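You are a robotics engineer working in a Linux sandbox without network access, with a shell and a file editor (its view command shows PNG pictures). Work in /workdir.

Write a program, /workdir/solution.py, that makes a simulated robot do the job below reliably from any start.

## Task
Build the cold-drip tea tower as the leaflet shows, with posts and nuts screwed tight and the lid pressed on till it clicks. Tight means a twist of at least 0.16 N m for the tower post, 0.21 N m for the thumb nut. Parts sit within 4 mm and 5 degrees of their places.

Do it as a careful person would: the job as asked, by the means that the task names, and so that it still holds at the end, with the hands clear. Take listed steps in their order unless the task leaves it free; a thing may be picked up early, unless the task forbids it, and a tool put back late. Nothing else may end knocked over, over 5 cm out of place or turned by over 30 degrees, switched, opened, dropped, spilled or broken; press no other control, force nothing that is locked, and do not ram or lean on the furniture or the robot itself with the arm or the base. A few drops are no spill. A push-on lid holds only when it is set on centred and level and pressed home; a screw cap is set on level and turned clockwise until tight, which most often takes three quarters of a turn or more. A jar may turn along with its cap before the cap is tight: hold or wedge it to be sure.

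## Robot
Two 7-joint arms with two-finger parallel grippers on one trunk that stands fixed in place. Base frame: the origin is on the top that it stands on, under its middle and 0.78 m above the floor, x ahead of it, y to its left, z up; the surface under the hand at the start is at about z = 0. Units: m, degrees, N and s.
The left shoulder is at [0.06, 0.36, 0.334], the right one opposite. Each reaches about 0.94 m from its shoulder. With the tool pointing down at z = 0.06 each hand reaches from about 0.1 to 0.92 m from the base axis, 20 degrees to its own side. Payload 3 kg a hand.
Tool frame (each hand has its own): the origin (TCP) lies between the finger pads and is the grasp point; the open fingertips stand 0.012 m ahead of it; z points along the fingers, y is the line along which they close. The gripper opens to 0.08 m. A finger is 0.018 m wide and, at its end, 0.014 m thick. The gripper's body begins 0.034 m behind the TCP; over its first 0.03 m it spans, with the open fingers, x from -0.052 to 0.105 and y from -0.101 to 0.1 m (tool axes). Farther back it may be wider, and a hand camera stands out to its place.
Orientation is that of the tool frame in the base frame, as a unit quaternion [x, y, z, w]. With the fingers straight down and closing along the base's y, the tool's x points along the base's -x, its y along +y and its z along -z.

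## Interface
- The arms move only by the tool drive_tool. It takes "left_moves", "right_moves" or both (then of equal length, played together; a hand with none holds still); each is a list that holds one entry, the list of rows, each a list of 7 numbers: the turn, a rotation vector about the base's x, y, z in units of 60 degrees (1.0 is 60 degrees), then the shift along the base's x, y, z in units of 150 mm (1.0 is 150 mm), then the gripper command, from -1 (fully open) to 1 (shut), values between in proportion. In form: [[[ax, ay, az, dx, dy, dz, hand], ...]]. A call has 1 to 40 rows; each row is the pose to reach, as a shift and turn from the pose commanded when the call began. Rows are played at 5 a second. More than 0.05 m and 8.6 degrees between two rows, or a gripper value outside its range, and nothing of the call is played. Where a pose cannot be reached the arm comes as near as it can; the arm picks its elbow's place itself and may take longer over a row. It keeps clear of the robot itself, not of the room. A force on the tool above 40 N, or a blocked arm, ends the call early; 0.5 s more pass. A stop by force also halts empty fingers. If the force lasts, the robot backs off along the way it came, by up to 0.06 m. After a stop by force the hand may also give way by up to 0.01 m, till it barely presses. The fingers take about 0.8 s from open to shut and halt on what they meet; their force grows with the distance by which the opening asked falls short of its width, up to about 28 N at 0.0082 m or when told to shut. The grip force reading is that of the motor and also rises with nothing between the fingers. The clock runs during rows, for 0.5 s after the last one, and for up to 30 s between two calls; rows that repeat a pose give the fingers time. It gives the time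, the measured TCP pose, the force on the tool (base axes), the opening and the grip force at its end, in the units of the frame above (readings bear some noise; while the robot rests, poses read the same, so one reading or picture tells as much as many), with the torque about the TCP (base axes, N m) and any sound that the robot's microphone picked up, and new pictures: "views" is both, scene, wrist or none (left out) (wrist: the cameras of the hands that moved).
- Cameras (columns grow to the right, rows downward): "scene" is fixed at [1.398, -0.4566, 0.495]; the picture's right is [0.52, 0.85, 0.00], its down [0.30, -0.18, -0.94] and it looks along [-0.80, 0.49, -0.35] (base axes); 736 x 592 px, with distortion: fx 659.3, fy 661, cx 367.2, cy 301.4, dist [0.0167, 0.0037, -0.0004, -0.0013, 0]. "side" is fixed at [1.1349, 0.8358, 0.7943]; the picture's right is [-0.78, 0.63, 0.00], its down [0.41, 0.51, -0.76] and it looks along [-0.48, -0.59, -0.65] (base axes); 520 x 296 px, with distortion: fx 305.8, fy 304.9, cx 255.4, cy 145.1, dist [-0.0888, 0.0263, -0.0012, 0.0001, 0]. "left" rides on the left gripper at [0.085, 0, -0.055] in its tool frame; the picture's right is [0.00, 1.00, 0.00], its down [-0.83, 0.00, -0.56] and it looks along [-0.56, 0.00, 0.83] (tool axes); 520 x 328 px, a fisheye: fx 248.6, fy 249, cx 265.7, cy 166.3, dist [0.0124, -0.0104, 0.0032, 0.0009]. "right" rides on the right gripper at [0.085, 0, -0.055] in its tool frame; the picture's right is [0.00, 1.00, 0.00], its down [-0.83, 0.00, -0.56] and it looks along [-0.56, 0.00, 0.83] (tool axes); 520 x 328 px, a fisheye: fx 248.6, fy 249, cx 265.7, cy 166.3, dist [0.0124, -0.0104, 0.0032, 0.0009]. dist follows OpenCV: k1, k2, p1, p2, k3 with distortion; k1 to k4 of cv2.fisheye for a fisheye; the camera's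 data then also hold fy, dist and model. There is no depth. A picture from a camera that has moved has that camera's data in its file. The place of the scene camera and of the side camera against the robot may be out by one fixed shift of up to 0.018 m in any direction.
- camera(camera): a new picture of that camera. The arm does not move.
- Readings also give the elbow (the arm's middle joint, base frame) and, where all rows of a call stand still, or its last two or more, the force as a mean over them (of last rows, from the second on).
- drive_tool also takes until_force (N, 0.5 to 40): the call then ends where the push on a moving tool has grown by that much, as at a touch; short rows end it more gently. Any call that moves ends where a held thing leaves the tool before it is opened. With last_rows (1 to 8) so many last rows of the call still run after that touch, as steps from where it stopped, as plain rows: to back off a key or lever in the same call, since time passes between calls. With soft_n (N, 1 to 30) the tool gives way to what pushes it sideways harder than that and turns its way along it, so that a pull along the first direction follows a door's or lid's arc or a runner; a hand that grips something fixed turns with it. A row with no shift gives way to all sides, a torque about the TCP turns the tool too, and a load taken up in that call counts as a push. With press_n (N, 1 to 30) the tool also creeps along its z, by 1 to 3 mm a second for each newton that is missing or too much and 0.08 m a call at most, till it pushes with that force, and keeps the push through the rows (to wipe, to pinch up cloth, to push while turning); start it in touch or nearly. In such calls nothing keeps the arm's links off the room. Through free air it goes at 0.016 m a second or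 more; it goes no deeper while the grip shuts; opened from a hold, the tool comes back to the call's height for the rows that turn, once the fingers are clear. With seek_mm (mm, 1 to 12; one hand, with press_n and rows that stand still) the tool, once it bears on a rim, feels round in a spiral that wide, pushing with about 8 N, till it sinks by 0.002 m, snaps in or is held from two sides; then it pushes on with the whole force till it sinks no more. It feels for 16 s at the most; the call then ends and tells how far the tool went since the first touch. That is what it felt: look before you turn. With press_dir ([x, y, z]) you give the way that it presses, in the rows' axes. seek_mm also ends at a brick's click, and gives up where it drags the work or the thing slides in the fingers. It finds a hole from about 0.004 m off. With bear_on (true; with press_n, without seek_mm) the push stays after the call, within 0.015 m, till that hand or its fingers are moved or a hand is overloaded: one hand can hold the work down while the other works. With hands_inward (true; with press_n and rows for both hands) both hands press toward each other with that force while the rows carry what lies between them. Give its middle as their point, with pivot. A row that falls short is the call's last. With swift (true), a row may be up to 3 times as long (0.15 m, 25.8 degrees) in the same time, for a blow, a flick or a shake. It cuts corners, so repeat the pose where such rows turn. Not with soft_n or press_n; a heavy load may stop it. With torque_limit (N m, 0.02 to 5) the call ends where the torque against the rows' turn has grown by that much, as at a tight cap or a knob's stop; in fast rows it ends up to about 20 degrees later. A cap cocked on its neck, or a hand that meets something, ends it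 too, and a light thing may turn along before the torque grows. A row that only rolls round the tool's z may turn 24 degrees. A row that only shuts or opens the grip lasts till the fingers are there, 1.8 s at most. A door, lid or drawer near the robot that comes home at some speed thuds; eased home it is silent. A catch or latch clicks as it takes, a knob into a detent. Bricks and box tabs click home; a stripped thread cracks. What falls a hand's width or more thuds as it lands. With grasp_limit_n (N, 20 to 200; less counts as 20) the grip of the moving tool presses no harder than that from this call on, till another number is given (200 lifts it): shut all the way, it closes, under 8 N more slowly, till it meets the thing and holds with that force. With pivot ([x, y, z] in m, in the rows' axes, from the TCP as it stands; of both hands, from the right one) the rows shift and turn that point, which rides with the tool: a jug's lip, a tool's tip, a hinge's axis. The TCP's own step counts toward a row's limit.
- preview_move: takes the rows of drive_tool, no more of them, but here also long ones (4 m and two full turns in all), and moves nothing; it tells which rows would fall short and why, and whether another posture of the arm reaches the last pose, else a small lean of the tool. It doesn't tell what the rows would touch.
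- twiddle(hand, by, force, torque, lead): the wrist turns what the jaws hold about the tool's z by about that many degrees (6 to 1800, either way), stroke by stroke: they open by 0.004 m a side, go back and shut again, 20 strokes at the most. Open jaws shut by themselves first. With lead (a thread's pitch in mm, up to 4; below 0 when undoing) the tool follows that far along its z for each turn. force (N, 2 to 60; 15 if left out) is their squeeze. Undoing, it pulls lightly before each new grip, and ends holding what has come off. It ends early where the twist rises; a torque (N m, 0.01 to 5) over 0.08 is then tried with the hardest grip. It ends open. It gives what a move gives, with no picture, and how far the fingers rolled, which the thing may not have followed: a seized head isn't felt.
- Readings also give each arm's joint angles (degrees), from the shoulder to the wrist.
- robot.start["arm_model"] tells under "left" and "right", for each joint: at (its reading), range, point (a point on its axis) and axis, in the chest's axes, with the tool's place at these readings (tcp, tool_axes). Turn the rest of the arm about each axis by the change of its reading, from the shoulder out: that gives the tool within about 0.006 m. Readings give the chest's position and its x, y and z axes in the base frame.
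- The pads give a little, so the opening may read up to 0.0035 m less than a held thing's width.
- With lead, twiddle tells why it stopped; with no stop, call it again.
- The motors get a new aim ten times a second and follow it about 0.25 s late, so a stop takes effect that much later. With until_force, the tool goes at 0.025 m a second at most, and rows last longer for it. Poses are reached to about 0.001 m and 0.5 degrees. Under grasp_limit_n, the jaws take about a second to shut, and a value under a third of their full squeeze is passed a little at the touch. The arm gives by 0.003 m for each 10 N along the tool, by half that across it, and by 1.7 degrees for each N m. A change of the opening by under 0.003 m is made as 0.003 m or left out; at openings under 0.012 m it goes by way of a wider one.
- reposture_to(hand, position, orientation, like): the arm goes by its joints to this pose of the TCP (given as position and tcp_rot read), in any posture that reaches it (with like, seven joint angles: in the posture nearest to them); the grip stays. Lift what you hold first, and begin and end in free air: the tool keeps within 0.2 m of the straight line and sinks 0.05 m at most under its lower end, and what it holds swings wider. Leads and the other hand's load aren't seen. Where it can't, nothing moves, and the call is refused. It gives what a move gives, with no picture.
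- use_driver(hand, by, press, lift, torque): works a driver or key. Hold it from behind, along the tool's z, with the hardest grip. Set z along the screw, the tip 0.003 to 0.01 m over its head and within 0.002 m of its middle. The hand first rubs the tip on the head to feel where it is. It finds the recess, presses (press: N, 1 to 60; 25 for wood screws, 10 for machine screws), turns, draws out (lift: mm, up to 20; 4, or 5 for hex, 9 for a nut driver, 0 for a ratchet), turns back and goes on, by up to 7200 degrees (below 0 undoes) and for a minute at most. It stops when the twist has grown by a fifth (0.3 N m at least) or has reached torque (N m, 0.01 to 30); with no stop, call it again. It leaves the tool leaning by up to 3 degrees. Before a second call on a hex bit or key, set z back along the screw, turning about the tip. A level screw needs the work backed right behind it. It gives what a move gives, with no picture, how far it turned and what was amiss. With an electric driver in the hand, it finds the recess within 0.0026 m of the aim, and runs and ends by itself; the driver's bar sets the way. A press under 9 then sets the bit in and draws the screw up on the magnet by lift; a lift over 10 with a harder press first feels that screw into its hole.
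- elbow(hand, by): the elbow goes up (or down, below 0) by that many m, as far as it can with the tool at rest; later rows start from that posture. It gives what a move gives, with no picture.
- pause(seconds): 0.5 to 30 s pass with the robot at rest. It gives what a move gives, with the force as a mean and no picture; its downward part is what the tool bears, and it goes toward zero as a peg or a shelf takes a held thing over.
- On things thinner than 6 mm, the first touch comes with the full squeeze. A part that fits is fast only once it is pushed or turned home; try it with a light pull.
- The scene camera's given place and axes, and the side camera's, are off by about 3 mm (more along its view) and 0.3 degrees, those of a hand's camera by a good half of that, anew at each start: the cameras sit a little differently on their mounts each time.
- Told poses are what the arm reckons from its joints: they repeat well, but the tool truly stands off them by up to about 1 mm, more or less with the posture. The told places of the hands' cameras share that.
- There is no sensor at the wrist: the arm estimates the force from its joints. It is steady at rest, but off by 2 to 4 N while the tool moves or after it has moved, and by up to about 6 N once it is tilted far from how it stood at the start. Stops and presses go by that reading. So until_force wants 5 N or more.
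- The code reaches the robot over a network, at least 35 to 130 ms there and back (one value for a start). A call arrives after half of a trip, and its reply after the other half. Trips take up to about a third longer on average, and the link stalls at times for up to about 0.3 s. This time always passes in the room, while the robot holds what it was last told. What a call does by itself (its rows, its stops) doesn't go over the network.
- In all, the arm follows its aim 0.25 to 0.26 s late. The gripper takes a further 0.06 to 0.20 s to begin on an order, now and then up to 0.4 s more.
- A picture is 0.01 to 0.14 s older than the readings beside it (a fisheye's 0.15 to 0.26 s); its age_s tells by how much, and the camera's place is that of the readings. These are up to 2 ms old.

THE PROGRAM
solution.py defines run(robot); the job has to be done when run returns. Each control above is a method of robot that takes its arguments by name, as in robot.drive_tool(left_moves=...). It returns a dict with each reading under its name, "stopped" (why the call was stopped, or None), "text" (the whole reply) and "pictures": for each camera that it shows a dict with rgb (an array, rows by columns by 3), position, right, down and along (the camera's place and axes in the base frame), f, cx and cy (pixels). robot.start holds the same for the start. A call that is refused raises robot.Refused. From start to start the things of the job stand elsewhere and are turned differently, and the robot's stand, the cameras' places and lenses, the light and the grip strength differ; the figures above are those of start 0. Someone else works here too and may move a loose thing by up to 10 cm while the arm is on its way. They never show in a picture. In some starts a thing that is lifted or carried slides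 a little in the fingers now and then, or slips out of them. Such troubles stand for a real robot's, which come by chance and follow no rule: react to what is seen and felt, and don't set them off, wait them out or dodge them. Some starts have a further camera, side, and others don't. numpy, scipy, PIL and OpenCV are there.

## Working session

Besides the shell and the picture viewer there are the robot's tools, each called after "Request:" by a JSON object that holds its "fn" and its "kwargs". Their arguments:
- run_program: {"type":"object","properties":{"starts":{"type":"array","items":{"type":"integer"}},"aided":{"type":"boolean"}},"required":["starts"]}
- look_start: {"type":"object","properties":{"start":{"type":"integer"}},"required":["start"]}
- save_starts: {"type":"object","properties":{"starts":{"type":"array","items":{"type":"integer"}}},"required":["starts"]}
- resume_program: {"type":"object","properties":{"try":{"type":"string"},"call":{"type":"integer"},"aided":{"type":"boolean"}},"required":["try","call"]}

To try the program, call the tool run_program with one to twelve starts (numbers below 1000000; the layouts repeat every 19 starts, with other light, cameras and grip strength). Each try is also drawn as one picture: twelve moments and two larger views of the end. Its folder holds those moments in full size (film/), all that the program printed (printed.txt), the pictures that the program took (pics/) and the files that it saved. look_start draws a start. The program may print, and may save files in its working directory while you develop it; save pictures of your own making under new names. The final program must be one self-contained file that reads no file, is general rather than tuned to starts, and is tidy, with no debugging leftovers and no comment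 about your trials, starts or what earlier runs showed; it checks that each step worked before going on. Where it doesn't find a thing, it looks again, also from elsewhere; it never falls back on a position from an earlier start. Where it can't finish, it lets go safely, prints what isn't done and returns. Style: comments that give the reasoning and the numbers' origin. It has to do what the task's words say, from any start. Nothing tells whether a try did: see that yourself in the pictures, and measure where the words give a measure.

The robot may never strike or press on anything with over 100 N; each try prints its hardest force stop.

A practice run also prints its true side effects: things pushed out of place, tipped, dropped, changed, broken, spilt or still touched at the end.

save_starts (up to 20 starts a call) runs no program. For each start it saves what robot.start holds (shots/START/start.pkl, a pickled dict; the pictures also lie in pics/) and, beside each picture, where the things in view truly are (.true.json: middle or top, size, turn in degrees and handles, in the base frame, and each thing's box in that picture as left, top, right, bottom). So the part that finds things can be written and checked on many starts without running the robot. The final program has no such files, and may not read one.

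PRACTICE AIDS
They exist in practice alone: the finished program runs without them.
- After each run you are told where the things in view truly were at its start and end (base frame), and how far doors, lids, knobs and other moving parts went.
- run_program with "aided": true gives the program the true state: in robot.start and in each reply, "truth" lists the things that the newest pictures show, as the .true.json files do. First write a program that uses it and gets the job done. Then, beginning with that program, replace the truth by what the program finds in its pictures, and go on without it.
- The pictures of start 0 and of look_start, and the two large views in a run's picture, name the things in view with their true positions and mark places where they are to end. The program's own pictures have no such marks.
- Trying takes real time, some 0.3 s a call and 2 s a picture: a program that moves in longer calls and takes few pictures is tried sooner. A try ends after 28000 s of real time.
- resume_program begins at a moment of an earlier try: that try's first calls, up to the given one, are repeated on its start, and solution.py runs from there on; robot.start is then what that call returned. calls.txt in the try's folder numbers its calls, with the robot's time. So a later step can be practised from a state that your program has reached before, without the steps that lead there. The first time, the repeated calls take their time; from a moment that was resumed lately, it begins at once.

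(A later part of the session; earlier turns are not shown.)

```bash
cd /workdir && cat src/e_reach.py src/f_arm.py src/g_bench.py
```

```text
# ---------------------------------------------------------------- reach and clearance

class Linkage:
    """One arm's joints, worked on stacks of poses, with balls that enclose its links."""
    BENT = 36       # the elbow is straight at 27 degrees, where the arm is hard to steer

    def __init__(self, model, chest):
        self.rest = np.array(model["at"])
        self.low, self.high = np.transpose(model["range"])
        self.low[3] = self.BENT
        self.points = apply(chest, model["point"])
        self.axes = unit(np.array(model["axis"]) @ chest[:3, :3].T)
        self.tool = chest @ frame(model["tcp"], model["tool_axes"])
        self.shoulder = self.points[0]
        _, _, upper, elbow, wrist, _, flange = self.points
        hinge, along_fore, across = self.axes[3:6]
        along_fore = along_fore * np.sign(along_fore @ (wrist - elbow))     # the arms mirror each other
        along_upper, along_tool = unit(upper - self.shoulder), self.tool[:3, 2]
        inward = -across * np.sign(across[1] * self.shoulder[1])    # the wrist's motor stands out this way
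        balls = [(2, upper - d * along_upper, 0.063) for d in (0.04, 0.10, 0.16, 0.22)]
        balls += [(2, elbow + d * hinge, 0.058) for d in (-0.06, 0, 0.06)]
        balls += [(4, wrist - d * along_fore + side * inward, radius) for d, side, radius in (
            (0.33, 0, 0.06), (0.28, 0, 0.06), (0.22, 0, 0.057), (0.18, 0.05, 0.045), (0.14, 0.08, 0.035),
            (0.10, 0.087, 0.035), (0.06, 0.093, 0.035), (0, 0.082, 0.054), (0, 0.04, 0.054), (0, -0.005, 0.054))]
        balls += [(5, flange - d * along_tool, 0.049) for d in (0.06, 0.10, 0.145)]
        balls += [(5, (wrist + flange - 0.107 * along_tool) / 2, 0.05)]
        self.links, self.centres, self.radii = map(np.array, zip(*balls))

    def motions(self, joints):
        """How each of the seven links has moved from its rest, for each row of joint angles."""
        motions = [np.eye(4)]
        for point, axis, angles in zip(self.points, self.axes, (joints - self.rest).T):
            step = np.tile(np.eye(4), (len(joints), 1, 1))
            step[:, :3, :3] = Rotation.from_rotvec(angles[:, None] * axis, degrees=True).as_matrix()
            step[:, :3, 3] = point - step[:, :3, :3] @ point
            motions.append(motions[-1] @ step)
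        return np.stack(motions[1:], 1)

    def tools(self, joints):
        return self.motions(joints)[:, -1] @ self.tool

    def balls(self, joints):
        motions = self.motions(joints)[:, self.links]
        return np.einsum("nbij,bj->nbi", motions[..., :3, :3], self.centres) + motions[..., :3, 3]

    def follow(self, joints, poses, free=np.ones(7), rounds=12):
        """The nearest joint angles for the poses, and their least distance from a limit (-1: out of reach)."""
        joints = np.broadcast_to(joints, (len(poses), 7)).astype(float)
        lever = 0.3     # weighs turns against shifts
        for _ in range(rounds):
            motions = self.motions(joints)
            tools = motions[:, -1] @ self.tool
            axes = np.einsum("nbij,bj->nbi", motions[..., :3, :3], self.axes)
            points = np.einsum("nbij,bj->nbi", motions[..., :3, :3], self.points) + motions[..., :3, 3]
            rates = np.dstack([np.cross(axes, tools[:, None, :3, 3] - points), lever * axes]) * free[:, None]
            askew = Rotation.from_matrix(poses[:, :3, :3] @ tools[:, :3, :3].swapaxes(1, 2)).as_rotvec()
            miss = np.hstack([poses[:, :3, 3] - tools[:, :3, 3], lever * askew])
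            step = np.degrees(rates @ np.linalg.solve(rates.swapaxes(1, 2) @ rates + 1e-4 * np.eye(6),
                                                      miss[..., None]))[..., 0]
            joints += step / np.maximum(np.abs(step).max(1, keepdims=True) / 25, 1)
            joints = np.clip(joints, self.low, self.high)
        spare = np.minimum(joints - self.low, self.high - joints).min(1)
        return joints, np.where(np.linalg.norm(miss, axis=1) < 0.001, spare, -1)

    def solve(self, poses, seeds):
        """Like follow, from elbow-up postures that seeds give: the third joint, which stays, the fifth and sixth."""
        out = poses[:, :3, 3] - 0.2 * poses[:, :3, 2] - self.shoulder
        joints = np.tile([0.0, 30, 0, 100, 0, 0, 0], (len(poses), 1))
        joints[:, [2, 4, 5]] = seeds
        joints[:, 0] = heading(out.T) * self.axes[0, 2] - 0.7 * joints[:, 2]
        askew = inverse(self.tools(joints)) @ poses
        roll = heading((askew[:, 0, 0] + askew[:, 1, 1], askew[:, 1, 0] - askew[:, 0, 1]))
        middle = (self.low[6] + self.high[6]) / 2
        joints[:, 6] = (roll * (self.axes[6] @ self.tool[:3, 2]) - middle + 180) % 360 - 180 + middle
        return self.follow(joints, poses, free=np.array([1, 1, 0, 1, 1, 1, 1]), rounds=16)


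class Obstacles:
    """The table and a cloud of points that the arm has to keep off."""
    FAR = 0.05      # gaps wider than this are all the same

    def __init__(self, things):
        self.points = np.concatenate([np.zeros((1, 3)), *(thing.cloud() for thing in things)])
        self.tree = cKDTree(self.points)

    def gaps(self, points, radii=0.0):
        """For each row of points or balls, the narrowest gap to the cloud or the table."""
        distances = self.tree.query(points, distance_upper_bound=self.FAR + np.max(radii))[0]
        return np.minimum((np.minimum(distances, points[..., 2]) - radii).min(-1), self.FAR)

    def hand_gaps(self, tools, opening):
        """For each tool pose, the gaps at the fingers and at the hand's body."""
        low, high = (np.array(side, np.float32) for side in list(zip(*hand_boxes(opening)))[:2])
        corners = np.array([lattice(*zip(a, b)) for a, b in zip(low, high)])
        gaps = np.empty((len(tools), len(low)))
        for gap, tool in zip(gaps, tools):
            local = apply(inverse(tool), self.points).astype(np.float32)
            local = local[((local > low.min(0) - self.FAR) & (local < high.max(0) + self.FAR)).all(1), None]
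            outside = np.maximum(np.maximum(low - local, local - high), 0)
            gap[:] = np.sqrt(np.einsum("pbk,pbk->pb", outside, outside).min(0, initial=self.FAR ** 2))
            gap[:] = np.minimum(gap, apply(tool, corners)[..., 2].min(1))
        return np.stack([gaps[:, :FINGER_BOXES].min(1), gaps[:, FINGER_BOXES:].min(1)], 1)
# ---------------------------------------------------------------- moving an arm

WIDE_OPEN = 0.08
Stance = namedtuple("Stance", "cost tool joints")


class Arm:
    """One arm: its readings, what it holds, and the ways to move it."""
    ROW_TIME, ROW_TURN, ROWS = 0.2, 8.0, 40     # what drive_tool allows, with a little to spare

    def __init__(self, robot, side):
        self.robot, self.side = robot, side
        chest = frame(robot.start["chest position"], robot.start["chest axes"])
        self.linkage = Linkage(robot.start["arm_model"][side], chest)
        self.mount = np.eye(4)      # the camera's true pose in its told frame
        self.asked = WIDE_OPEN      # the opening last asked for
        self.load = None            # the thing in the fingers
        self.hold = None            # and its pose in the tool frame
        self.read(robot.start)

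    def read(self, reply):
        def own(name):
            return np.array(reply[f"{self.side}_{name}"])
        self.reply = reply
        self.tool = frame(own("position"), Rotation.from_quat(own("tcp_rot")).as_matrix().T)
        self.joints, self.opening = own("joint angles"), float(own("grip_width"))
        self.force, self.torque = own("force"), own("torque")
        if self.load:
            self.load.pose = self.tool @ self.hold

    def drive(self, poses, openings=None, **options):
        """Play one row for each pose; gives whether the robot stopped early.

        Rows count from the pose last commanded. Counting them from the measured pose instead
        is the same in free air, and under load it keeps the push.
        """
        openings = np.broadcast_to(self.asked if openings is None else openings, len(poses))
        for first in range(0, len(poses), self.ROWS):
            rows = [[*turn_between(self.tool, pose) / 60, *(pose - self.tool)[:3, 3] / 0.15,
                     1 - 2 * opening / WIDE_OPEN]
                    for pose, opening in zip(poses[first:first + self.ROWS], openings[first:])]
            self.read(self.robot.drive_tool(**{f"{self.side}_moves": [np.array(rows).tolist()]}, **options))
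            self.asked = openings[first + len(rows) - 1]
            if self.reply["stopped"]:
                return True
        return False

    def way(self, *goals, speed=0.15):
        """Rows along straight lines through the goals."""
        poses = [self.tool]
        for goal in goals:
            start = poses[-1]
            count = int(1 + max(np.linalg.norm((goal - start)[:3, 3]) / (speed * self.ROW_TIME),
                                np.linalg.norm(turn_between(start, goal)) / self.ROW_TURN))
            poses += [between(start, goal, (k + 1) / count) for k in range(count)]
        return poses[1:]

    def move(self, *goals, speed=0.15, opening=None):
        """Go through free air, and make sure of arriving."""
        stopped = self.drive(self.way(*goals, speed=speed), opening)
        if stopped or np.linalg.norm((goals[-1] - self.tool)[:3, 3]) > 0.012:
            raise Failed(f"the {self.side} hand did not get where it was sent: {self.reply['stopped']}")

    def lower(self, goal):
        """Go the last bit slowly, and stop at once if the hand meets something; gives whether it arrived."""
        self.drive(self.way(goal, speed=0.025), until_force=8)
        return np.linalg.norm((goal - self.tool)[:3, 3]) < 0.003

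    def look(self):
        """A picture by a call of its own: one that came with a move could be older than the move's end."""
        self.drive([self.tool], views="wrist")
        return View(self.reply["pictures"][self.side], self.tool, self.opening, self.mount, self.load)

    def set_fingers(self, opening, **options):
        self.drive([self.tool] * 2, opening, **options)

    def grip(self, width, squeeze=200):
        """Shut the fingers on a thing of about that width; a squeeze of 200 N means no limit."""
        self.set_fingers(0, grasp_limit_n=squeeze)
        if not -0.0045 < self.opening - width < 0.003:      # the pads give by up to 3.5 mm
            raise Failed(f"the {self.side} hand closed to {self.opening:.3f} m on a part of {width:.3f} m")

    def stance(self, tools, obstacles, opening, approach=0.08, sweep=()):
        """The cheapest of these tool poses to come straight down on, or None if none is clear.

        sweep lists motions that the tool must be able to follow from there. Narrow gaps,
        joints near their limits, a leaning tool and an elbow turned aside all cost.
        """
        if not len(tools):
            return None
        tools = np.asarray(tools)
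        leans = 180 - tilt_of(tools)
        wrists = ((0, 50), (0, 140), (-90, 90), (90, 90))       # a leaning tool is reached in several ways
        seeds = np.array([(k, swivel, *wrist) for k, lean in enumerate(leans) for swivel in (0, -25, 25, -55, 55)
                          for wrist in (wrists if lean > 25 else wrists[:1])])
        joints, spare = self.linkage.solve(tools[seeds[:, 0]], seeds[:, 1:])
        which, joints, spare = seeds[spare > 3, 0], joints[spare > 3], spare[spare > 3]
        if not len(which):
            return None
        column = [shift(z=rise) for rise in spaced(0, approach, 0.027)]
        gap = Obstacles.FAR
        for motions in (column, sweep):
            moved = joints
            for motion in motions:
                moved, left = self.linkage.follow(moved, motion @ tools[which], rounds=4)
                spare = np.minimum(spare, left)
                gap = np.minimum(gap, obstacles.gaps(self.linkage.balls(moved), self.linkage.radii))
        costs = ((leans[which] / 40) ** 2 + np.abs(joints[:, 2]) / 100
                 + 4 * np.exp(-spare / 10) + 6 * np.exp(-gap / 0.01))
        best, judged = None, set()
        for k in sorted(np.flatnonzero((spare > 3) & (gap > 0.005)), key=costs.__getitem__):
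            if best and costs[k] > best.cost:
                break
            if which[k] not in judged:
                judged.add(which[k])
                fingers, body = obstacles.hand_gaps([*column, *sweep] @ tools[which[k]], opening).min(0)
                cost = costs[k] + 2 * np.exp(-fingers / 0.004) + 6 * np.exp(-body / 0.007)
                if fingers > 0.0005 and body > 0.0035 and (not best or cost < best.cost):
                    best = Stance(cost, tools[which[k]], joints[k])
        return best

    def route(self, stance, obstacles, least_rise, margin):
        """The lowest way to a point above the stance that keeps the margin: a rise and the postures after it."""
        linkage = self.linkage
        hand = np.concatenate([lattice(*(spaced(a, b, 0.025) for a, b in zip(*box[:2])))
                               for box in hand_boxes(self.opening)])
        if self.load:
            hand = np.vstack([hand, apply(self.hold, self.load.shape.cloud[::3])])

        def clear(joints):
            return ((obstacles.gaps(apply(linkage.tools(joints), hand)) > margin)
                    & (obstacles.gaps(linkage.balls(joints), linkage.radii) > margin / 2))

        def column(tool, joints, least):
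            for rise in np.arange(least, 0.42, 0.04):
                (joints,), spare = linkage.follow(joints, shift(z=rise) @ tool[None])
                if spare[0] < 0:
                    return
                if clear(joints[None]):
                    yield rise, joints

        hoist = np.array([0, -1, 0, 0, 0, 1, 0])    # shoulder up and wrist down: the tool rises, upright
        arches = [(0, ()), *product((8, 16, 28, 45), ((0.5,), (0.1, 0.9)))]
        ways = product(column(self.tool, self.joints, 0), column(stance.tool, stance.joints, least_rise), arches)
        for (rise, start), (_, end), (arch, shares) in sorted(
                ways, key=lambda way: way[0][0] + way[1][0] + np.sqrt(way[2][0]) / 10):
            tops = [np.clip(start + share * (end - start) + arch * hoist, linkage.low + 3, linkage.high - 3)
                    for share in shares]
            legs = [np.linspace(a, b, 4 + int(np.abs(b - a).max() / 3)) for a, b in pairwise([start, *tops, end])]
            if all(clear(leg[::5]).all() and clear(leg).all() for leg in legs):
                return rise, [joints for leg in legs for joints in self.stops(leg)]
        return None

    def stops(self, leg):
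        """Where to stop on a way by the joints: reposture_to lets the tool stray by 0.2 m and sag by 0.05 m."""
        path = self.linkage.tools(leg)[:, :3, 3]
        stray = np.linalg.norm(path - np.linspace(path[0], path[-1], len(path)), axis=1).max()
        if stray < 0.15 and min(path[0, 2], path[-1, 2]) - path[:, 2].min() < 0.03:
            return [leg[-1]]
        return self.stops(leg[:len(leg) // 2 + 1]) + self.stops(leg[len(leg) // 2:])

    def travel(self, stance, obstacles, least_rise=0.0):
        """Rise, then swing by the joints to a point above the stance.

        Going by the joints keeps the elbow in the planned place; rows would let it wander.
        """
        route = self.route(stance, obstacles, least_rise, 0.025) or self.route(stance, obstacles, least_rise, 0.01)
        if not route:
            raise Failed(f"there is no clear way for the {self.side} arm")
        rise, postures = route
        if rise:
            self.move(shift(z=rise) @ self.tool)
        for joints in postures:
            tool = self.linkage.tools(joints[None])[0]
            self.read(self.robot.reposture_to(
                hand=self.side, position=tool[:3, 3].tolist(), like=joints.tolist(),
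                orientation=Rotation.from_matrix(tool[:3, :3]).as_quat().tolist()))
            if self.reply["stopped"]:
                raise Failed(f"the {self.side} arm stopped on its way: {self.reply['stopped']}")
# ---------------------------------------------------------------- the table and what is on it

KIT = [POST, POST, CARAFE, FUNNEL, PALE_SHELF, CHAMBER, STONE, SPREADER, DARK_SHELF, NUT, NUT, TANK, LID]
BYSTANDERS = [BLOCK, BEAKER, BOWL, BOWL, BOWL]
CLEAR_CUT = (BASE, BLOCK, CARAFE, FUNNEL, STONE, SPREADER, NUT, LID)     # sharp edges, known height
IN_REACH = (0.12, -0.70), (0.98, 0.80)      # corners of the part of the table that is searched

# Where the right camera looks from (x, y, yaw), in three directions for the calibration;
# the left one's places mirror these about the middle of the searched part.
STATIONS = ((0.40, -0.28, 0), (0.64, -0.42, 0), (0.64, -0.12, 0), (0.55, -0.10, 90),
            (0.50, -0.12, 180), (0.56, -0.44, 150), (0.76, -0.27, 180))
STATION_HEIGHT, STATION_PITCH = 0.41, 20    # the fingers pass well over the leaflet, the tallest thing
SURVEY_OFFSETS = ((0, 0, 0), (-0.04, 0.08, 30), (0.02, -0.08, -30))


class Bench:
    """Both arms and all that is known about the things on the table."""

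    def __init__(self, robot):
        self.arms = [Arm(robot, side) for side in ("right", "left")]
        self.parked, self.calibrated = set(), set()
        self.surveys, self.chart = 0, None
        self.loose = []         # parts still to be fitted, and things that only stand there
        self.tower = []         # the base and the parts on it

    def obstacles(self, without=()):
        things = [thing for thing in self.loose + self.tower if thing not in without]
        if not things:          # before the first look, anything up to the leaflet's height may be anywhere
            things = [Thing(Shape("unknown", boxes=board(1.0, 1.6, 0)), shift(0.5, 0, 0.27))]
        return Obstacles(things)

    def park(self, arm):
        """Send an arm out to its own side, where it is in neither the way nor the view."""
        if arm not in self.parked:
            self.visit(arm, [tool_pose((0.36, 1.75 * arm.linkage.shoulder[1], 0.42))])
            self.parked.add(arm)

    def use(self, arm):
        """Only one arm is over the table at a time."""
        for other in self.arms:
            if other is not arm:
                self.park(other)
        self.parked.discard(arm)

    def visit(self, arm, tools):
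        """Go to the best of these tool poses, or as low above it as is clear; gives whether there was one."""
        obstacles = self.obstacles(without=[arm.load])
        stance = arm.stance(tools, obstacles, arm.opening, approach=0)
        if stance:
            arm.travel(stance, obstacles)
        return bool(stance)

    def overview(self, arm):
        """Pictures of the arm's half of the table; each survey takes them from other places."""
        self.use(arm)
        dx, dy, dyaw = SURVEY_OFFSETS[self.surveys % len(SURVEY_OFFSETS)]
        views = []
        for x, y, yaw in STATIONS:
            if arm.side == "left":
                y, yaw = np.sum(IN_REACH, 0)[1] - y, -yaw
            tool = tool_pose((x + dx, y + dy, STATION_HEIGHT), yaw + dyaw, STATION_PITCH) @ shift(*-CAMERA)
            if self.visit(arm, [tool, shift(z=0.06) @ tool]):
                views.append(arm.look())
        return views

    def survey(self):
        """Look over the whole table; find the base and all that is not yet on it."""
        views = {arm: self.overview(arm) for arm in self.arms}
        self.surveys += 1
        self.chart = Chart(sum(views.values(), []), *IN_REACH)
        self.loose = scenery(self.chart)
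        for base in search(self.chart, [BASE], self.loose):
            self.tower = self.tower or [base]
            self.move_tower(onto(self.tower[0], base.pose))
        if not self.tower:
            raise Failed("the tower's base is not to be seen")
        wanted = KIT + BYSTANDERS
        for part in self.tower[1:]:
            wanted.remove(part.shape)
        self.loose += search(self.chart, wanted, self.loose + self.tower)
        for arm in self.arms:
            if arm not in self.calibrated:
                self.calibrate_camera(arm, views[arm])

    def calibrate_camera(self, arm, views):
        """Calibrate on the overview, then again with close looks all round one part.

        The overview alone leaves the camera up to 2 mm off along its line of sight.
        """
        marks = [thing for thing in self.loose + self.tower[:1] if thing.shape in CLEAR_CUT
                 and tilt_of(thing.pose) < 1 and agreement([thing], nearest_views(thing, views)) > SEEN]
        if not marks:
            raise Failed(f"the {arm.side} camera sees nothing to be calibrated on")
        calibrate(marks, views)
        self.use(arm)
        near = min(marks, key=lambda thing: np.linalg.norm(thing.middle - arm.linkage.shoulder - 0.55 * EX))
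        close = [arm.look() for yaw in (-90, 0, 90, 180) if self.visit(
            arm, [tool_pose(near.at(near.shape.height + 0.06), yaw + off) for off in (0, -20, 20)])]
        calibrate([thing for thing in marks if agreement([thing], close) > 1.5 * SEEN], views + close)
        self.calibrated.add(arm)

    def screens(self, *things):
        """What may hide the things: a hand's load, and their neighbours but for those of glass."""
        near = [other for other in self.loose + self.tower if other.shape not in (CARAFE, *VESSELS, TEAPOT)
                and np.linalg.norm((other.middle - things[0].middle)[:2]) < other.shape.radius + 0.1]
        return [other for other in {*near, *(arm.load for arm in self.arms)} if other and other not in things]

    def locate(self, things, views, slack):
        """Correct the pose of a part, or of the whole tower, which should be within a centimetre of it."""
        screens, found = self.screens(*things), [copy(thing) for thing in things]
        slide(found, views, level_shifts(0.01, 0.001), screens)
        fit(found, views, slack, screens)
        here, *along = agreement(found, views[-3:], np.outer((0, -0.005, 0.005), found[0].pose[:3, 0]), screens)
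        if here < SEEN or here < max(along) + 0.03:     # a board that was moved lengthwise keeps its long edges
            raise Failed(f"the {things[0].name} is not where it was")
        for thing, there in zip(things, found):
            thing.pose, thing.match = there.pose, here

    def move_tower(self, motion):
        for part in self.tower:
            part.pose = motion @ part.pose

    def locate_tower(self, views):
        """The light base creeps when it is worked on. Each fit starts from the table, so errors don't add up."""
        base = self.tower[0].pose
        self.move_tower(shift(*base[:2, 3]) @ turn(heading(base[:3, 0]) * EZ) @ inverse(base))
        self.locate(self.tower, views, STANDING)
```

```bash
cd /workdir && cat src/h_handling.py
```

```text
# ---------------------------------------------------------------- picking up and setting down

Grip = namedtuple("Grip", "width gape pose fits")   # pose: of the tool, in the part's frame
Plan = namedtuple("Plan", "cost arm grip stance")


def grips(width, height, pitches, fits=True, x=0, spare=9):
    """Grips (sizes in mm) with the tool pitched either way; those that fit may go onto the tower."""
    return [Grip(width / 1000, (width + 2 * spare) / 1000, tool_pose((x / 1000, 0, height / 1000), 0, signed), fits)
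            for pitch in pitches for signed in sorted({pitch, -pitch})]


def shelf_grips(x):
    """The more a shelf leans, the higher and closer the lower finger must stay to clear the table."""
    depths = ((15, 9), (17.5, 5.5), (19.5, 4))
    return ([grip for height, spare in depths for grip in grips(58, height, [0], True, x, spare)]
            + [grip for height, spare in depths[1:] for grip in grips(58, height, [0, 20, 40], False, 0, spare)])


# The fingertips stand 12 mm past the grip's height. Pitched grips reach farther, and they
# set a toppled vessel upright. The pale shelf is held off its middle, which lets a post rise
# into the gap between the hand's body and its camera.
GRIPS = {
    POST: grips(14, 193, [0]) + grips(14, 183, [30], False) + grips(22.5, 80, [60, 75, 90], False),
    CARAFE: grips(55, 42, [0]) + grips(55, 52, [20]) + grips(55, 58, [0, 35]) + grips(55, 54, [60], False) + grips(55, 40, [90], False),
    FUNNEL: grips(57, 28, [0, 15, 30, 45]),
    PALE_SHELF: shelf_grips(x=-41),
    CHAMBER: grips(52, 56, [0, 20]) + grips(52, 64, [0, 20, 35, 50, 65]) + grips(52, 50, [80, 90, 100]),
    STONE: grips(11.5, 42, [0]) + grips(11.5, 36, [15, 30, 45], False),
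    SPREADER: grips(54, 20, [0, 15, 30, 45]),
    DARK_SHELF: shelf_grips(x=0),
    NUT: grips(28, 15, [0]) + grips(28, 17, [15, 30, 45], False),
    TANK: grips(58, 84, [0]) + grips(58, 96, [20, 35, 50, 65]) + grips(58, 65, [90]) + grips(58, 45, [90]),
    LID: grips(17.5, 29, [0]) + grips(17.5, 32, [15, 30, 45], False),
}

# Where a part goes: its foot's place on its support; how far above that it may first touch;
# how far above it the part still stands when the hand lets go; and whether it then slides home.
Seat = namedtuple("Seat", "support place entry proud slides", defaults=(0.0, False))

TOUCH = 6           # the least push that stands out from the force estimate's error of up to 4 N
PECKS = [np.zeros(3)] * 2 + [radius * apply(turn(angle * EZ), EX)     # the chamfers take up 1.2 mm
                             for radius, step in ((0.0016, 60), (0.003, 45)) for angle in range(0, 360, step)]
THREADED, LEAD = (POST, NUT), 0.00125     # both threads are M8
FIRST_STROKE = 160      # enough for a thread to catch, so that the part stands by itself


def stroke(point, angle, step=23):
    """The motions of a clockwise stroke about the upright axis through a point, sinking with the thread.

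    A row that only rolls the tool may turn by up to 24 degrees.
    """
    return [shift(z=-LEAD * done / 360) @ turn(-done * EZ, point) for done in spaced(0, angle, step)[1:]]


def cost_of(plan):
    return plan.cost if plan else np.inf


def goal_of(seat):
    return seat.support.pose @ seat.place


def onto(part, goal):
    """The least motion that takes a part to a goal, given that it looks the same turned."""
    if part.shape.is_round:
        return shift(*(goal - part.pose)[:3, 3]) @ turn(swing(part.pose[:3, 2], goal[:3, 2]), part.pose[:3, 3])
    return max(goal @ spins(part.shape) @ inverse(part.pose), key=np.trace)


class Handler(Bench):
    """A bench whose arms carry parts from place to place."""

    def __init__(self, robot):
        super().__init__(robot)
        self.blocked = []       # grasps on the way to which the hand met something unseen
        self.source = None      # the stance from which the last part was taken
        self.creep = []         # shifts that the tower may yet make, for plans made in advance

    def landing(self, arm, shape, hold, seat, obstacles, opening):
        """The stance in which a part held so is let go on its seat."""
        tools = shift(z=seat.proud) @ goal_of(seat) @ spins(shape) @ inverse(hold)
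        threaded = seat.proud and shape in THREADED
        return arm.stance(tools, obstacles, opening, max(seat.entry - seat.proud + 0.035, 0.06),
                          stroke(goal_of(seat)[:3, 3], FIRST_STROKE) if threaded else ())

    def grasps(self, part, grip):
        """The tool's poses for a grip, but for those with one finger above the other, which would roll the part."""
        tools = part.pose @ spins(part.shape) @ grip.pose
        tools = tools[np.abs(tools[:, 2, 1]) < 0.4]
        for tried in self.blocked:
            same_place = np.linalg.norm(tools[:, :3, 3] - tried[:3, 3], axis=1) < 0.002
            tools = tools[~(same_place & (np.abs(tools[:, :3, 1] @ tried[:3, 1]) > 0.8))]
        return tools

    def plan(self, part, seat, fitting):
        """The cheapest hand and grip that take a part to a seat in one go, or None."""
        crept = [thing.moved(motion) for thing, motion in product(self.tower, self.creep)]
        around, others = Obstacles([*self.loose, *self.tower, *crept, part]), self.obstacles(without=[part])
        best = None
        for grip, arm in product(GRIPS[part.shape], self.arms):
            if grip.fits or not fitting:
                budget = cost_of(best) - 0.7    # the earlier grips are the surer ones
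                pick = arm.stance(self.grasps(part, grip), around, grip.gape)
                if pick and pick.cost < budget:
                    land = self.landing(arm, part.shape, inverse(grip.pose), seat, others, grip.width + 0.01)
                    if land and pick.cost + land.cost < budget:
                        best = Plan(pick.cost + land.cost, arm, grip, pick)
        return best

    def resting_places(self, part):
        """Seats where a part can wait for another hand or grip: in the block, or on bare table."""
        others = [thing for thing in self.loose + self.tower if thing is not part]
        for block in (thing for thing in others if thing.shape is BLOCK):
            for place in BLOCK_SEATS.get(part.shape, ()):
                there = Thing(part.shape, block.pose @ place)
                if not any(overlap(there, thing) for thing in others if thing is not block):
                    yield Seat(block, place, BLOCK_TOP - place[2, 3])
        if part.shape not in VESSELS:       # they don't stand on their nozzles
            chart = self.chart
            room = cv2.distanceTransform(chart.bare * chart.table * chart.clear_of(others), cv2.DIST_L2, 3)
            spots = chart.ground[::30, ::30][room[::30, ::30] * chart.CELL > part.shape.radius + 0.03]
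            reaches = np.array([np.linalg.norm(spots - arm.linkage.shoulder, axis=1) for arm in self.arms])
            strain = np.abs(reaches - np.clip(reaches, 0.6, 0.75)).sum(0)       # neither folded nor stretched
            for spot in spots[np.argsort(strain + np.linalg.norm(spots - part.middle, axis=1) / 4)[:20]]:
                yield Seat(Thing(None, shift(*spot)), turn(heading(part.pose[:3, 0]) * EZ), 0.003)

    def relay(self, part, future, seat):
        """Bring a part to a place from where a hand can fit it when the bench has become future."""
        for rest in self.resting_places(part):
            plan = (future.plan(Thing(part.shape, goal_of(rest)), seat, fitting=True)
                    and self.plan(part, rest, fitting=False))
            if plan:
                self.pick(part, plan)
                self.set_down(plan.arm, rest)
                self.let_go(plan.arm)
                part.pose = onto(part, goal_of(rest)) @ part.pose
                return

    def pick(self, part, plan):
        """Grip and lift a part. It is looked at twice on the way down, since it may have been moved."""
        arm = plan.arm
        self.use(arm)
        arm.travel(plan.stance, self.obstacles(), 0.08)
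        grasp = inverse(part.pose) @ plan.stance.tool
        just_over = max(part.cloud()[:, 2].max() + 0.018 - plan.stance.tool[2, 3], 0.02)
        views = []
        for rise in (0.08, min(just_over, 0.06)):
            arm.move(shift(z=rise) @ part.pose @ grasp, opening=plan.grip.gape)
            views.append(arm.look())
            self.locate([part], views, freedom(part))
        arm.move(shift(z=rise) @ part.pose @ grasp)
        if not arm.lower(part.pose @ grasp):
            self.blocked.append(part.pose @ grasp)
            raise Failed(f"the {arm.side} hand met something beside the {part.name}")
        arm.grip(plan.grip.width)
        off_centre = apply(inverse(arm.tool), apply(part.pose, grasp[:3, 3]))[1]
        arm.load, arm.hold = part, shift(y=-off_centre) @ inverse(arm.tool) @ part.pose
        self.source = Stance(0, arm.tool, arm.joints)
        arm.move(shift(z=0.06) @ arm.tool, speed=0.06)
        self.measure_hold(arm, arm.look())

    def measure_hold(self, arm, view):
        """See how the load sits: between flat pads it can slide, and pivot about the line that joins them."""
        part, (x, y, z, tcp) = arm.load, arm.tool[:3].T
        screens = self.screens(part)
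        modes = np.kron(np.eye(2), arm.tool[:3, :3]) * (0.002, 0.001, 0.002, 0.3, 2, 0.3)
        slips = lattice(spaced(-0.018, 0.018, 0.0015), spaced(-0.012, 0.036, 0.0015)) @ (x, z)
        tried = [part.moved(turn(pivot * y, tcp)) for pivot in (*range(-7, 8), *range(-100, 101, 4))]
        tried.sort(key=lambda thing: -slide([thing], [view], slips, screens))
        tried = [copy(part)] + tried[:3]
        for thing in tried:
            fit([thing], [view], modes, screens, (4, 3, 2, 1.5), tcp)
            judge(thing, [view], screens)

        def merit(thing):   # most often nothing has slipped, and a rim next to the part can look like it pivoted
            pivot = np.linalg.norm(turn_between(part.pose, thing.pose))
            return thing.match + 0.03 * (thing is tried[0]) - min(pivot / 150, 0.15)

        best = max(tried, key=merit)
        if best.match < SEEN:
            raise Failed(f"the {part.name} is not seen in the fingers")
        part.pose, part.match, arm.hold = best.pose, best.match, inverse(arm.tool) @ best.pose

    def check_load(self, arm, seat, views=()):
        """Measure the load and its support in one picture, so that the camera's own error drops out."""
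        view = arm.look()
        self.measure_hold(arm, view)
        if seat.support in self.tower:
            self.locate_tower([*views, view])
        elif seat.support in self.loose:
            self.locate([seat.support], [view], STANDING)

    def set_down(self, arm, seat):
        """Carry the load to a seat and lower it there by touch; where it catches, try again beside."""
        part, obstacles = arm.load, self.obstacles(without=[arm.load])
        leeway = shift(z=0.002)     # a plan that only just cleared must not fail on the measurement's noise
        stance = self.landing(arm, part.shape, leeway @ arm.hold, seat, obstacles, arm.opening + 0.01)
        if not stance:
            raise Failed(f"the {part.name} cannot be set down as it sits in the fingers")
        arm.travel(stance, obstacles, seat.entry - seat.proud + 0.03)

        def over(height, aside=np.zeros(3)):
            tool = shift(*aside) @ onto(part, shift(z=height) @ goal_of(seat)) @ arm.tool
            if np.linalg.norm(swing(tool[:3, 2], stance.tool[:3, 2])) > 5:      # the stance no longer vouches for it
                raise Failed(f"the {part.name} has turned in the fingers")
            return tool

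        self.measure_hold(arm, arm.look())
        views = []
        if part.shape in SHELVES:       # a shelf hides the tower from straight above
            for side in (-0.09, 0.09):
                arm.drive(arm.way(over(seat.entry + 0.035), over(seat.entry + 0.035, side * arm.tool[:3, 1])))
                views.append(arm.look())
        arm.move(over(seat.entry + 0.03), over(seat.entry + 0.012))
        self.check_load(arm, seat, views)
        for aside in PECKS:
            arm.move(over(seat.entry + 0.006), over(seat.entry + 0.003, aside), speed=0.05)
            overshoot = 0 if seat.slides else 0.003
            arm.drive(arm.way(over(seat.proud - overshoot, aside), speed=0.012), until_force=TOUCH)
            self.check_load(arm, seat, views)
            high = part.pose[2, 3] - goal_of(seat)[2, 3] - seat.proud
            if high < 0.0028 and tilt_of(part.pose) < 4:
                return
            arm.move(shift(z=max(seat.entry - seat.proud - high, 0) + 0.006) @ arm.tool, speed=0.05)
        raise Failed(f"the {part.name} does not go into its place")

    def let_go(self, arm):
        arm.load = None
        arm.set_fingers(min(arm.opening + 0.012, WIDE_OPEN))
        arm.move(shift(z=0.06) @ arm.tool, speed=0.1)

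    def put_aside(self, arm):
        """Stand the load on a free place; failing that, lower it by touch where it was taken from."""
        try:
            self.measure_hold(arm, arm.look())
            obstacles = self.obstacles(without=[arm.load])
            for rest in self.resting_places(arm.load):
                if self.landing(arm, arm.load.shape, arm.hold, rest, obstacles, arm.opening + 0.01):
                    return self.set_down(arm, rest)
        except Failed as trouble:
            print(f"While putting a part aside, {trouble}.")
        arm.travel(self.source, self.obstacles(without=[arm.load]), 0.06)
        arm.lower(self.source.tool)

    def free_hands(self):
        """After a failure: get rid of what is still held, and draw back from the work."""
        for arm in self.arms:
            if arm.load:
                arm.set_fingers(0)
                if arm.opening > 0.003:     # thinner than any part
                    self.put_aside(arm)
            if arm not in self.parked:
                self.let_go(arm)
```

```bash
cd /workdir && cat src/i_tower.py; cat devhook.py p1.py
```

```text
# ---------------------------------------------------------------- the tower

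# The leaflet's steps after the base: the part, what it sits on, where along and above
# that one's foot, and the rest of its Seat.
STEPS = (
    (POST, BASE, -POST_X, BASE_TOP, 0.014, 0.0055),
    (POST, BASE, POST_X, BASE_TOP, 0.014, 0.0055),
    (CARAFE, BASE, 0, 0.015, 0.005),
    (FUNNEL, CARAFE, 0, 0.046, 0.017),
    (PALE_SHELF, BASE, 0, 0.115, 0.126, 0.028, True),
    (CHAMBER, PALE_SHELF, 0, -0.010, 0.022),
    (STONE, CHAMBER, 0, 0.026, 0.046, 0.0185, True),
    (SPREADER, CHAMBER, 0, 0.065, 0.007),
    (DARK_SHELF, BASE, 0, 0.215, 0.026),
    (NUT, BASE, -POST_X, 0.227, 0.014, 0.0075),
    (NUT, BASE, POST_X, 0.227, 0.014, 0.0075),
    (TANK, DARK_SHELF, 0, -0.014, 0.026),
    (LID, TANK, 0, 0.096, 0.008, 0.003),
)
STROKE = 250            # the last joint has 328 degrees

# Post and nut both have eight flats. Jaws that squeeze with 20 N are forced open over the corners
# by about 0.35 N m on the post, and by more on the wider nut: well above the 0.16 and 0.21 N m
# that are asked for. With the squeeze limited, they act as a torque wrench that strips no thread.
SQUEEZE = 23
WRENCHES = {POST: grips(22.5, 85, [56, 64, 74, 90], spare=14), NUT: grips(28, 15, [0])}
LID_PRESSES = (29, 36)      # a push fit takes up to 24 N, and the force estimate may be 4 N off
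SETBACKS = 6                # failures in a row before giving up


class Builder(Handler):
    """Works through the leaflet."""

    def __init__(self, robot):
        super().__init__(robot)
        self.unscrewed = None       # the seat of the tower's last part, as long as that is not tight

    def next_step(self):
        """The part that goes on next, its seat, and the plan to get it there if there is one."""
        shape, under, x, z, *rest = STEPS[len(self.tower) - 1]
        seat = Seat(next(part for part in self.tower if part.shape is under), shift(x, 0, z), *rest)
        part = plan = None
        for thing in self.loose:
            if thing.shape is shape and not plan:
                part, plan = thing, self.plan(thing, seat, fitting=True)
        return part, seat, plan

    def lay_out(self):
        """Go through the remaining steps in thought, and move now what no hand could fetch in its turn.

        A part may lie out of reach of the hand that reaches its seat, or behind the grown tower.
        """
        if len(self.tower) == 1:
            self.order_studs()
        future = copy(self)
        future.creep = [shift(x, y) for x, y in product((-0.012, 0.012), repeat=2)]
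        for shape, *_ in STEPS[len(self.tower) - 1:]:
            part, seat, plan = future.next_step()
            future.loose = [thing for thing in future.loose if thing is not part]
            self.loose.sort(key=lambda thing: thing is part)    # so twins are taken in this order later
            if part and not plan:
                self.relay(part, future, seat)
            future.tower = [*future.tower, Thing(shape, goal_of(seat))]

    def fit_next(self):
        """Fetch the next part, set it on its seat and see that it sits there."""
        part, seat, plan = self.next_step()
        if not plan:
            name = STEPS[len(self.tower) - 1][0].name
            raise Failed(f"no hand can get the {name} to its place" if part else f"no {name} is to be seen")
        arm = plan.arm
        self.pick(part, plan)
        self.set_down(arm, seat)
        if part.shape in THREADED:
            arm.move(*stroke(arm.tool[:3, 3], FIRST_STROKE) @ arm.tool)
        if part.shape is LID:
            self.press_lid(arm)
        self.let_go(arm)
        self.inspect(arm, part, seat, seat.proud if part.shape in THREADED else 0)
        self.loose.remove(part)
        self.tower.append(part)
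        self.unscrewed = seat if part.shape in THREADED else None

    def press_lid(self, arm):
        for press in LID_PRESSES:
            start = arm.tool
            arm.drive(arm.way(shift(z=-0.025) @ start, speed=0.008), until_force=press)
            print(arm.reply["text"][:1500])
            return

    def inspect(self, arm, part, seat, proud=0.0):
        """See that a part sits within the task's 4 mm and 5 degrees; in doubt, look from a second side."""
        views = []
        for _ in range(2):
            views.append(arm.look())
            part.pose = shift(z=proud) @ goal_of(seat)
            self.locate_tower(views)
            goal = part.pose = shift(z=proud) @ goal_of(seat)
            with suppress(Failed):
                self.locate([part], views, LOOSE)
                sits = np.linalg.norm((part.pose - goal)[:3, 3]) < 0.004 and tilt_of(part.pose) < 5
                part.pose = goal
                if sits:
                    return
            self.visit(arm, [turn(yaw * EZ, arm.tool[:3, 3]) @ arm.tool for yaw in (-120, -70, 70, 120)])
        raise Failed(f"the {part.name} does not sit in its place")

    def plan_stroke(self, part, choice, angle, obstacles):
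        """The cheapest hand and grip for turning a fitted part by that angle, or None."""
        sweep = stroke(part.middle, angle, min(angle / 5, 23))
        ways = [(arm, grip, arm.stance(self.grasps(part, grip), obstacles, grip.gape, 0.06, sweep))
                for arm, grip in product(self.arms, choice)]
        return min((Plan(way[2].cost, *way) for way in ways if way[2]), key=cost_of, default=None)

    def order_studs(self):
        """Begin with the stud that will be harder to get at once the other post stands."""
        base, = self.tower
        posts = [Thing(POST, base.pose @ shift(x, 0, BASE_TOP)) for x in (-POST_X, POST_X)]
        obstacles = Obstacles([base, *posts, *(thing for thing in self.loose if thing.shape is not POST)])
        first, second = (cost_of(self.plan_stroke(post, WRENCHES[POST], 45, obstacles)) for post in posts)
        if second > first:
            base.pose = base.pose @ turn(180 * EZ)

    def reach_for(self, part, plan):
        """Bring the open hand round a fitted part."""
        if not plan:
            raise Failed(f"no hand can get at the {part.name} on the tower")
        _, arm, grip, stance = plan
        self.use(arm)
        arm.set_fingers(grip.gape)
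        arm.travel(stance, self.obstacles())
        arm.move(shift(z=0.04) @ stance.tool)
        if not arm.lower(stance.tool):
            self.blocked.append(stance.tool)
            raise Failed(f"the {arm.side} hand met something beside the {part.name}")

    def run_down(self, part, seat):
        """Spin a part down its thread from above, finding the tower anew for each stroke."""
        grip = GRIPS[part.shape][0]
        grip = grip._replace(gape=grip.width + 0.03)
        plan = self.plan_stroke(part, [grip], STROKE, self.obstacles())
        self.reach_for(part, plan)
        arm, grasp, advance = plan.arm, inverse(part.pose) @ plan.stance.tool, LEAD * STROKE / 360
        for high in np.arange(part.pose[2, 3] - goal_of(seat)[2, 3], -advance, -advance):
            self.locate_tower([arm.look()])
            arm.move(part.pose @ grasp)
            arm.grip(grip.width, SQUEEZE)
            stiff = arm.drive(stroke(arm.tool[:3, 3], STROKE) @ arm.tool, torque_limit=0.35)
            arm.set_fingers(grip.gape)
            part.pose = shift(z=-np.clip(high, 0, advance)) @ part.pose
            if stiff:
                break
            arm.drive(stroke(arm.tool[:3, 3], -STROKE) @ arm.tool)
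        self.let_go(arm)
        self.inspect(arm, part, seat)

    def tighten(self, part):
        """Turn a part by its flats till it stays behind; gives whether it did.

        Then the corners force the jaws apart by 1.3 mm or more in each eighth of a turn,
        whereas the opening keeps within 0.3 mm as long as the part follows.
        """
        for angle in (45, 30):      # where room is short, two thirds of a flat mostly do
            plan = self.plan_stroke(part, WRENCHES[part.shape], angle, self.obstacles())
            if plan:
                break
        self.reach_for(part, plan)
        _, arm, grip, stance = plan
        for _ in range(4):
            arm.grip(grip.width, SQUEEZE)
            openings = [arm.opening]
            for tool in stroke(arm.tool[:3, 3], angle, 7.5) @ arm.tool:
                arm.drive(arm.way(tool))
                openings.append(arm.opening)
            arm.set_fingers(grip.gape)
            arm.move(stance.tool)
            tight = np.maximum(np.diff(openings), 0).sum() > 0.0008
            if tight:
                break
        self.let_go(arm)
        return tight

    def screw_home(self):
        part, seat = self.tower[-1], self.unscrewed
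        for _ in range(3):
            self.run_down(part, seat)
            if self.tighten(part):
                self.unscrewed = None
                return
        raise Failed(f"the {part.name} does not get tight")

    def work_left(self):
        left = [f"fit the {shape.name}" for shape, *_ in STEPS[max(len(self.tower) - 1, 0):]]
        return [f"tighten the {self.tower[-1].name}", *left] if self.unscrewed else left

    def build(self, troubles):
        """Take step after step. After a failure nothing that was known is trusted: all is looked for anew."""
        setbacks = 0
        while self.work_left() and setbacks < SETBACKS:
            try:
                if setbacks:
                    self.free_hands()
                if setbacks or not self.tower:
                    self.survey()
                    self.lay_out()
                if self.unscrewed:
                    self.screw_home()
                else:
                    self.fit_next()
                setbacks = 0
            except troubles as trouble:
                print(f"Setback: {trouble}.")
                setbacks += 1


def run(robot):
    builder, troubles = Builder(robot), (Failed, robot.Refused)
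    builder.build(troubles)
    if builder.work_left():
        with suppress(*troubles):
            builder.free_hands()
    for arm in builder.arms:
        with suppress(*troubles):
            builder.park(arm)
    print(f"Not done: {', '.join(builder.work_left())}." if builder.work_left() else "The tea tower is built.")
# ==== DEV HOOK
import sys,pickle,time,traceback
LOG=[];TRUTH={};TAG=['']
np.set_printoptions(precision=4,suppress=True,linewidth=200)
cv2.setNumThreads(1)
_look=Arm.look
def _devlook(self):
    v=_look(self);p=dict(self.reply['pictures'][self.side]);p['rgb']=cv2.imencode('.png',p['rgb'])[1]
    f=sys._getframe(1);tag=[]
    while f and len(tag)<5: tag.append(f.f_code.co_name);f=f.f_back
    b=BENCH[0];v.truth=self.reply.get('truth',[]);v.n=len(LOG)
    LOG.append(0)
    with open('log.pkl','ab') as o: pickle.dump(dict(pic=p,side=self.side,tool=self.tool,opening=self.opening,mount=self.mount.copy(),truth=v.truth,tag=tag+TAG,
        things=[(t.name,t.pose.copy(),'load' if t is self.load else 'tower' if t in b.tower else 'loose') for t in b.loose+b.tower]),o)
    return v
Arm.look=_devlook
BENCH=[];_init=Bench.__init__
def _devinit(self,robot): _init(self,robot);BENCH.append(self)
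Bench.__init__=_devinit
class Spy:
    def __init__(s,r): s.r=r;s.start=r.start;s.Refused=r.Refused;s.n=0
    def __getattr__(s,k):
        def f(**kw):
            s.n+=1;r=getattr(s.r,k)(**kw);h=kw.get('hand') or ('left' if 'left_moves' in kw else 'right')
            fr=sys._getframe(1);tag=[]
            while fr and len(tag)<4:
                if fr.f_code.co_name not in('drive','_devlook'): tag.append(fr.f_code.co_name)
                fr=fr.f_back
            ex={a:b for a,b in r.items() if not a.startswith(('left_','right_','chest')) and a not in('text','pictures','truth','clock') and 'joints allow' not in a and b is not None}
            print(f"#{s.n} t{r['clock']:.0f} {'<'.join(tag)} {h[0]} {r[h+'_position']} F{r[h+'_force']} T{r[h+'_torque']} w{r[h+'_grip_width']} g{r[h+'_grip_force']} q{np.round(r[h+'_joint angles']).astype(int).tolist()} {ex or ''}",file=CALLS,flush=True)
            return r
        return f
_run=globals().get('run')
def run(robot):
    global CALLS,SPY
    CALLS=open('spy.txt','w');out=sys.stdout;sys.stdout=open('log.txt','w',buffering=1);t=time.time();SPY=Spy(robot)
    try: (globals().get('probe') or _run)(SPY)
    except Exception: traceback.print_exc(file=sys.stdout);pass
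    finally: sys.stdout=out
    print('real %.0f s'%(time.time()-t),open('log.txt').read()[-200:])
def restore(robot,runs,call):
    """Builder as it stood at the last look up to `call` of the last of runs (first of runs holds the survey)."""
    import json
    n=int(runs[0].split('start')[1].split('_')[0]);s0=pickle.load(open(f'/workdir/shots/{n%19}/start.pkl','rb'))
    robot.start={**s0,**{k:v for k,v in robot.start.items()}};robot.n=call
    b=Builder(robot);views=[];last=None
    for d in runs:
        looks=[int(l.split()[0][1:]) for l in open(f'/workdir/runs/{d}/spy.txt') if l.split()[2].startswith('look')]
        with open(f'/workdir/runs/{d}/log.pkl','rb') as f:
            for c in looks:
                if d==runs[-1] and c>call: break
                e=last=pickle.load(f);arm=b.arms[e['side']=='left'];arm.mount[:]=e['mount']
                if 'overview' in e['tag']: views.append(View(dict(e['pic'],rgb=cv2.imdecode(e['pic']['rgb'],1)),e['tool'],e['opening'],arm.mount))
    SH={s.name:s for s in list(globals().values()) if isinstance(s,Shape)}
    for name,pose,kind in last['things']:
        t=Thing(SH[name],pose);(b.tower if kind=='tower' else b.loose).append(t)
        if kind=='load': arm.load,arm.hold,arm.asked=t,inverse(last['tool'])@pose,0;t.pose=arm.tool@arm.hold
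    for a in b.arms:
        if not a.load: a.asked=a.opening
    b.chart=Chart(views[-14:],*IN_REACH);b.surveys=1;b.calibrated=set(b.arms)
    return b
def _truth_err(t,v):
    c=[x for x in v.truth if x['name']==t.name and 'centre' in x]
    if not c: return ''
    c=min(c,key=lambda x:np.linalg.norm(x['centre']-t.middle));return f" err{((t.middle-c['centre'])*1e3).round(1)} trueT{c['tilt']}"
_locate=Bench.locate
def _devlocate(self,things,views,slack):
    t=things[0];before=t.pose.copy();ok='FAIL'
    try: _locate(self,things,views,slack);ok=''
    finally:
        a=agreement(things,views[-3:],np.outer((0,-.005,.005),t.pose[:3,0]),self.screens(*things))
        print(f"  #{SPY.n} v{views[-1].n} {sys._getframe(1+(t.shape is BASE)).f_code.co_name} {t.name} m{a[0]:.2f}/{max(a[1:]):.2f} d{((t.pose-before)[:3,3]*1e3).round(1)} T{tilt_of(t.pose):.1f}{_truth_err(t,views[-1])} {ok}")
Bench.locate=_devlocate
_mh=Handler.measure_hold
def _devmh(self,arm,view):
    t=arm.load;h=arm.hold.copy();ok='FAIL'
    try: _mh(self,arm,view);ok=''
    finally:
        d=arm.hold@inverse(h);print(f"  #{SPY.n} v{view.n} hold {t.name} m{t.match:.2f} slip{(d[:3,3]*1e3).round(1)} piv{turn_between(h,arm.hold).round(1)}{_truth_err(t,view)} {ok}")
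Handler.measure_hold=_devmh
_sv=Bench.survey
def _devsv(self):
    _sv(self);print(f"#{SPY.n} survey",'; '.join(f"{t.name.split()[-1][:5]} {t.match*100:.0f}"+(f" T{tilt_of(t.pose):.0f}" if tilt_of(t.pose)>1 else '') for t in self.tower[:1]+self.loose))
Bench.survey=_devsv
_pk=Handler.pick
def _devpk(self,part,plan):
    print(f"#{SPY.n} PICK {sys._getframe(1).f_code.co_name} {part.name} {part.middle.round(3)} {plan.arm.side} pitch{180-tilt_of(plan.grip.pose):.0f} h{plan.grip.pose[2,3]*1e3:.0f} cost{plan.cost:.1f}");_pk(self,part,plan)
Handler.pick=_devpk
SETBACKS=2
def probe(robot):
    b=restore(robot,['011_start11'],268);b.build()
```

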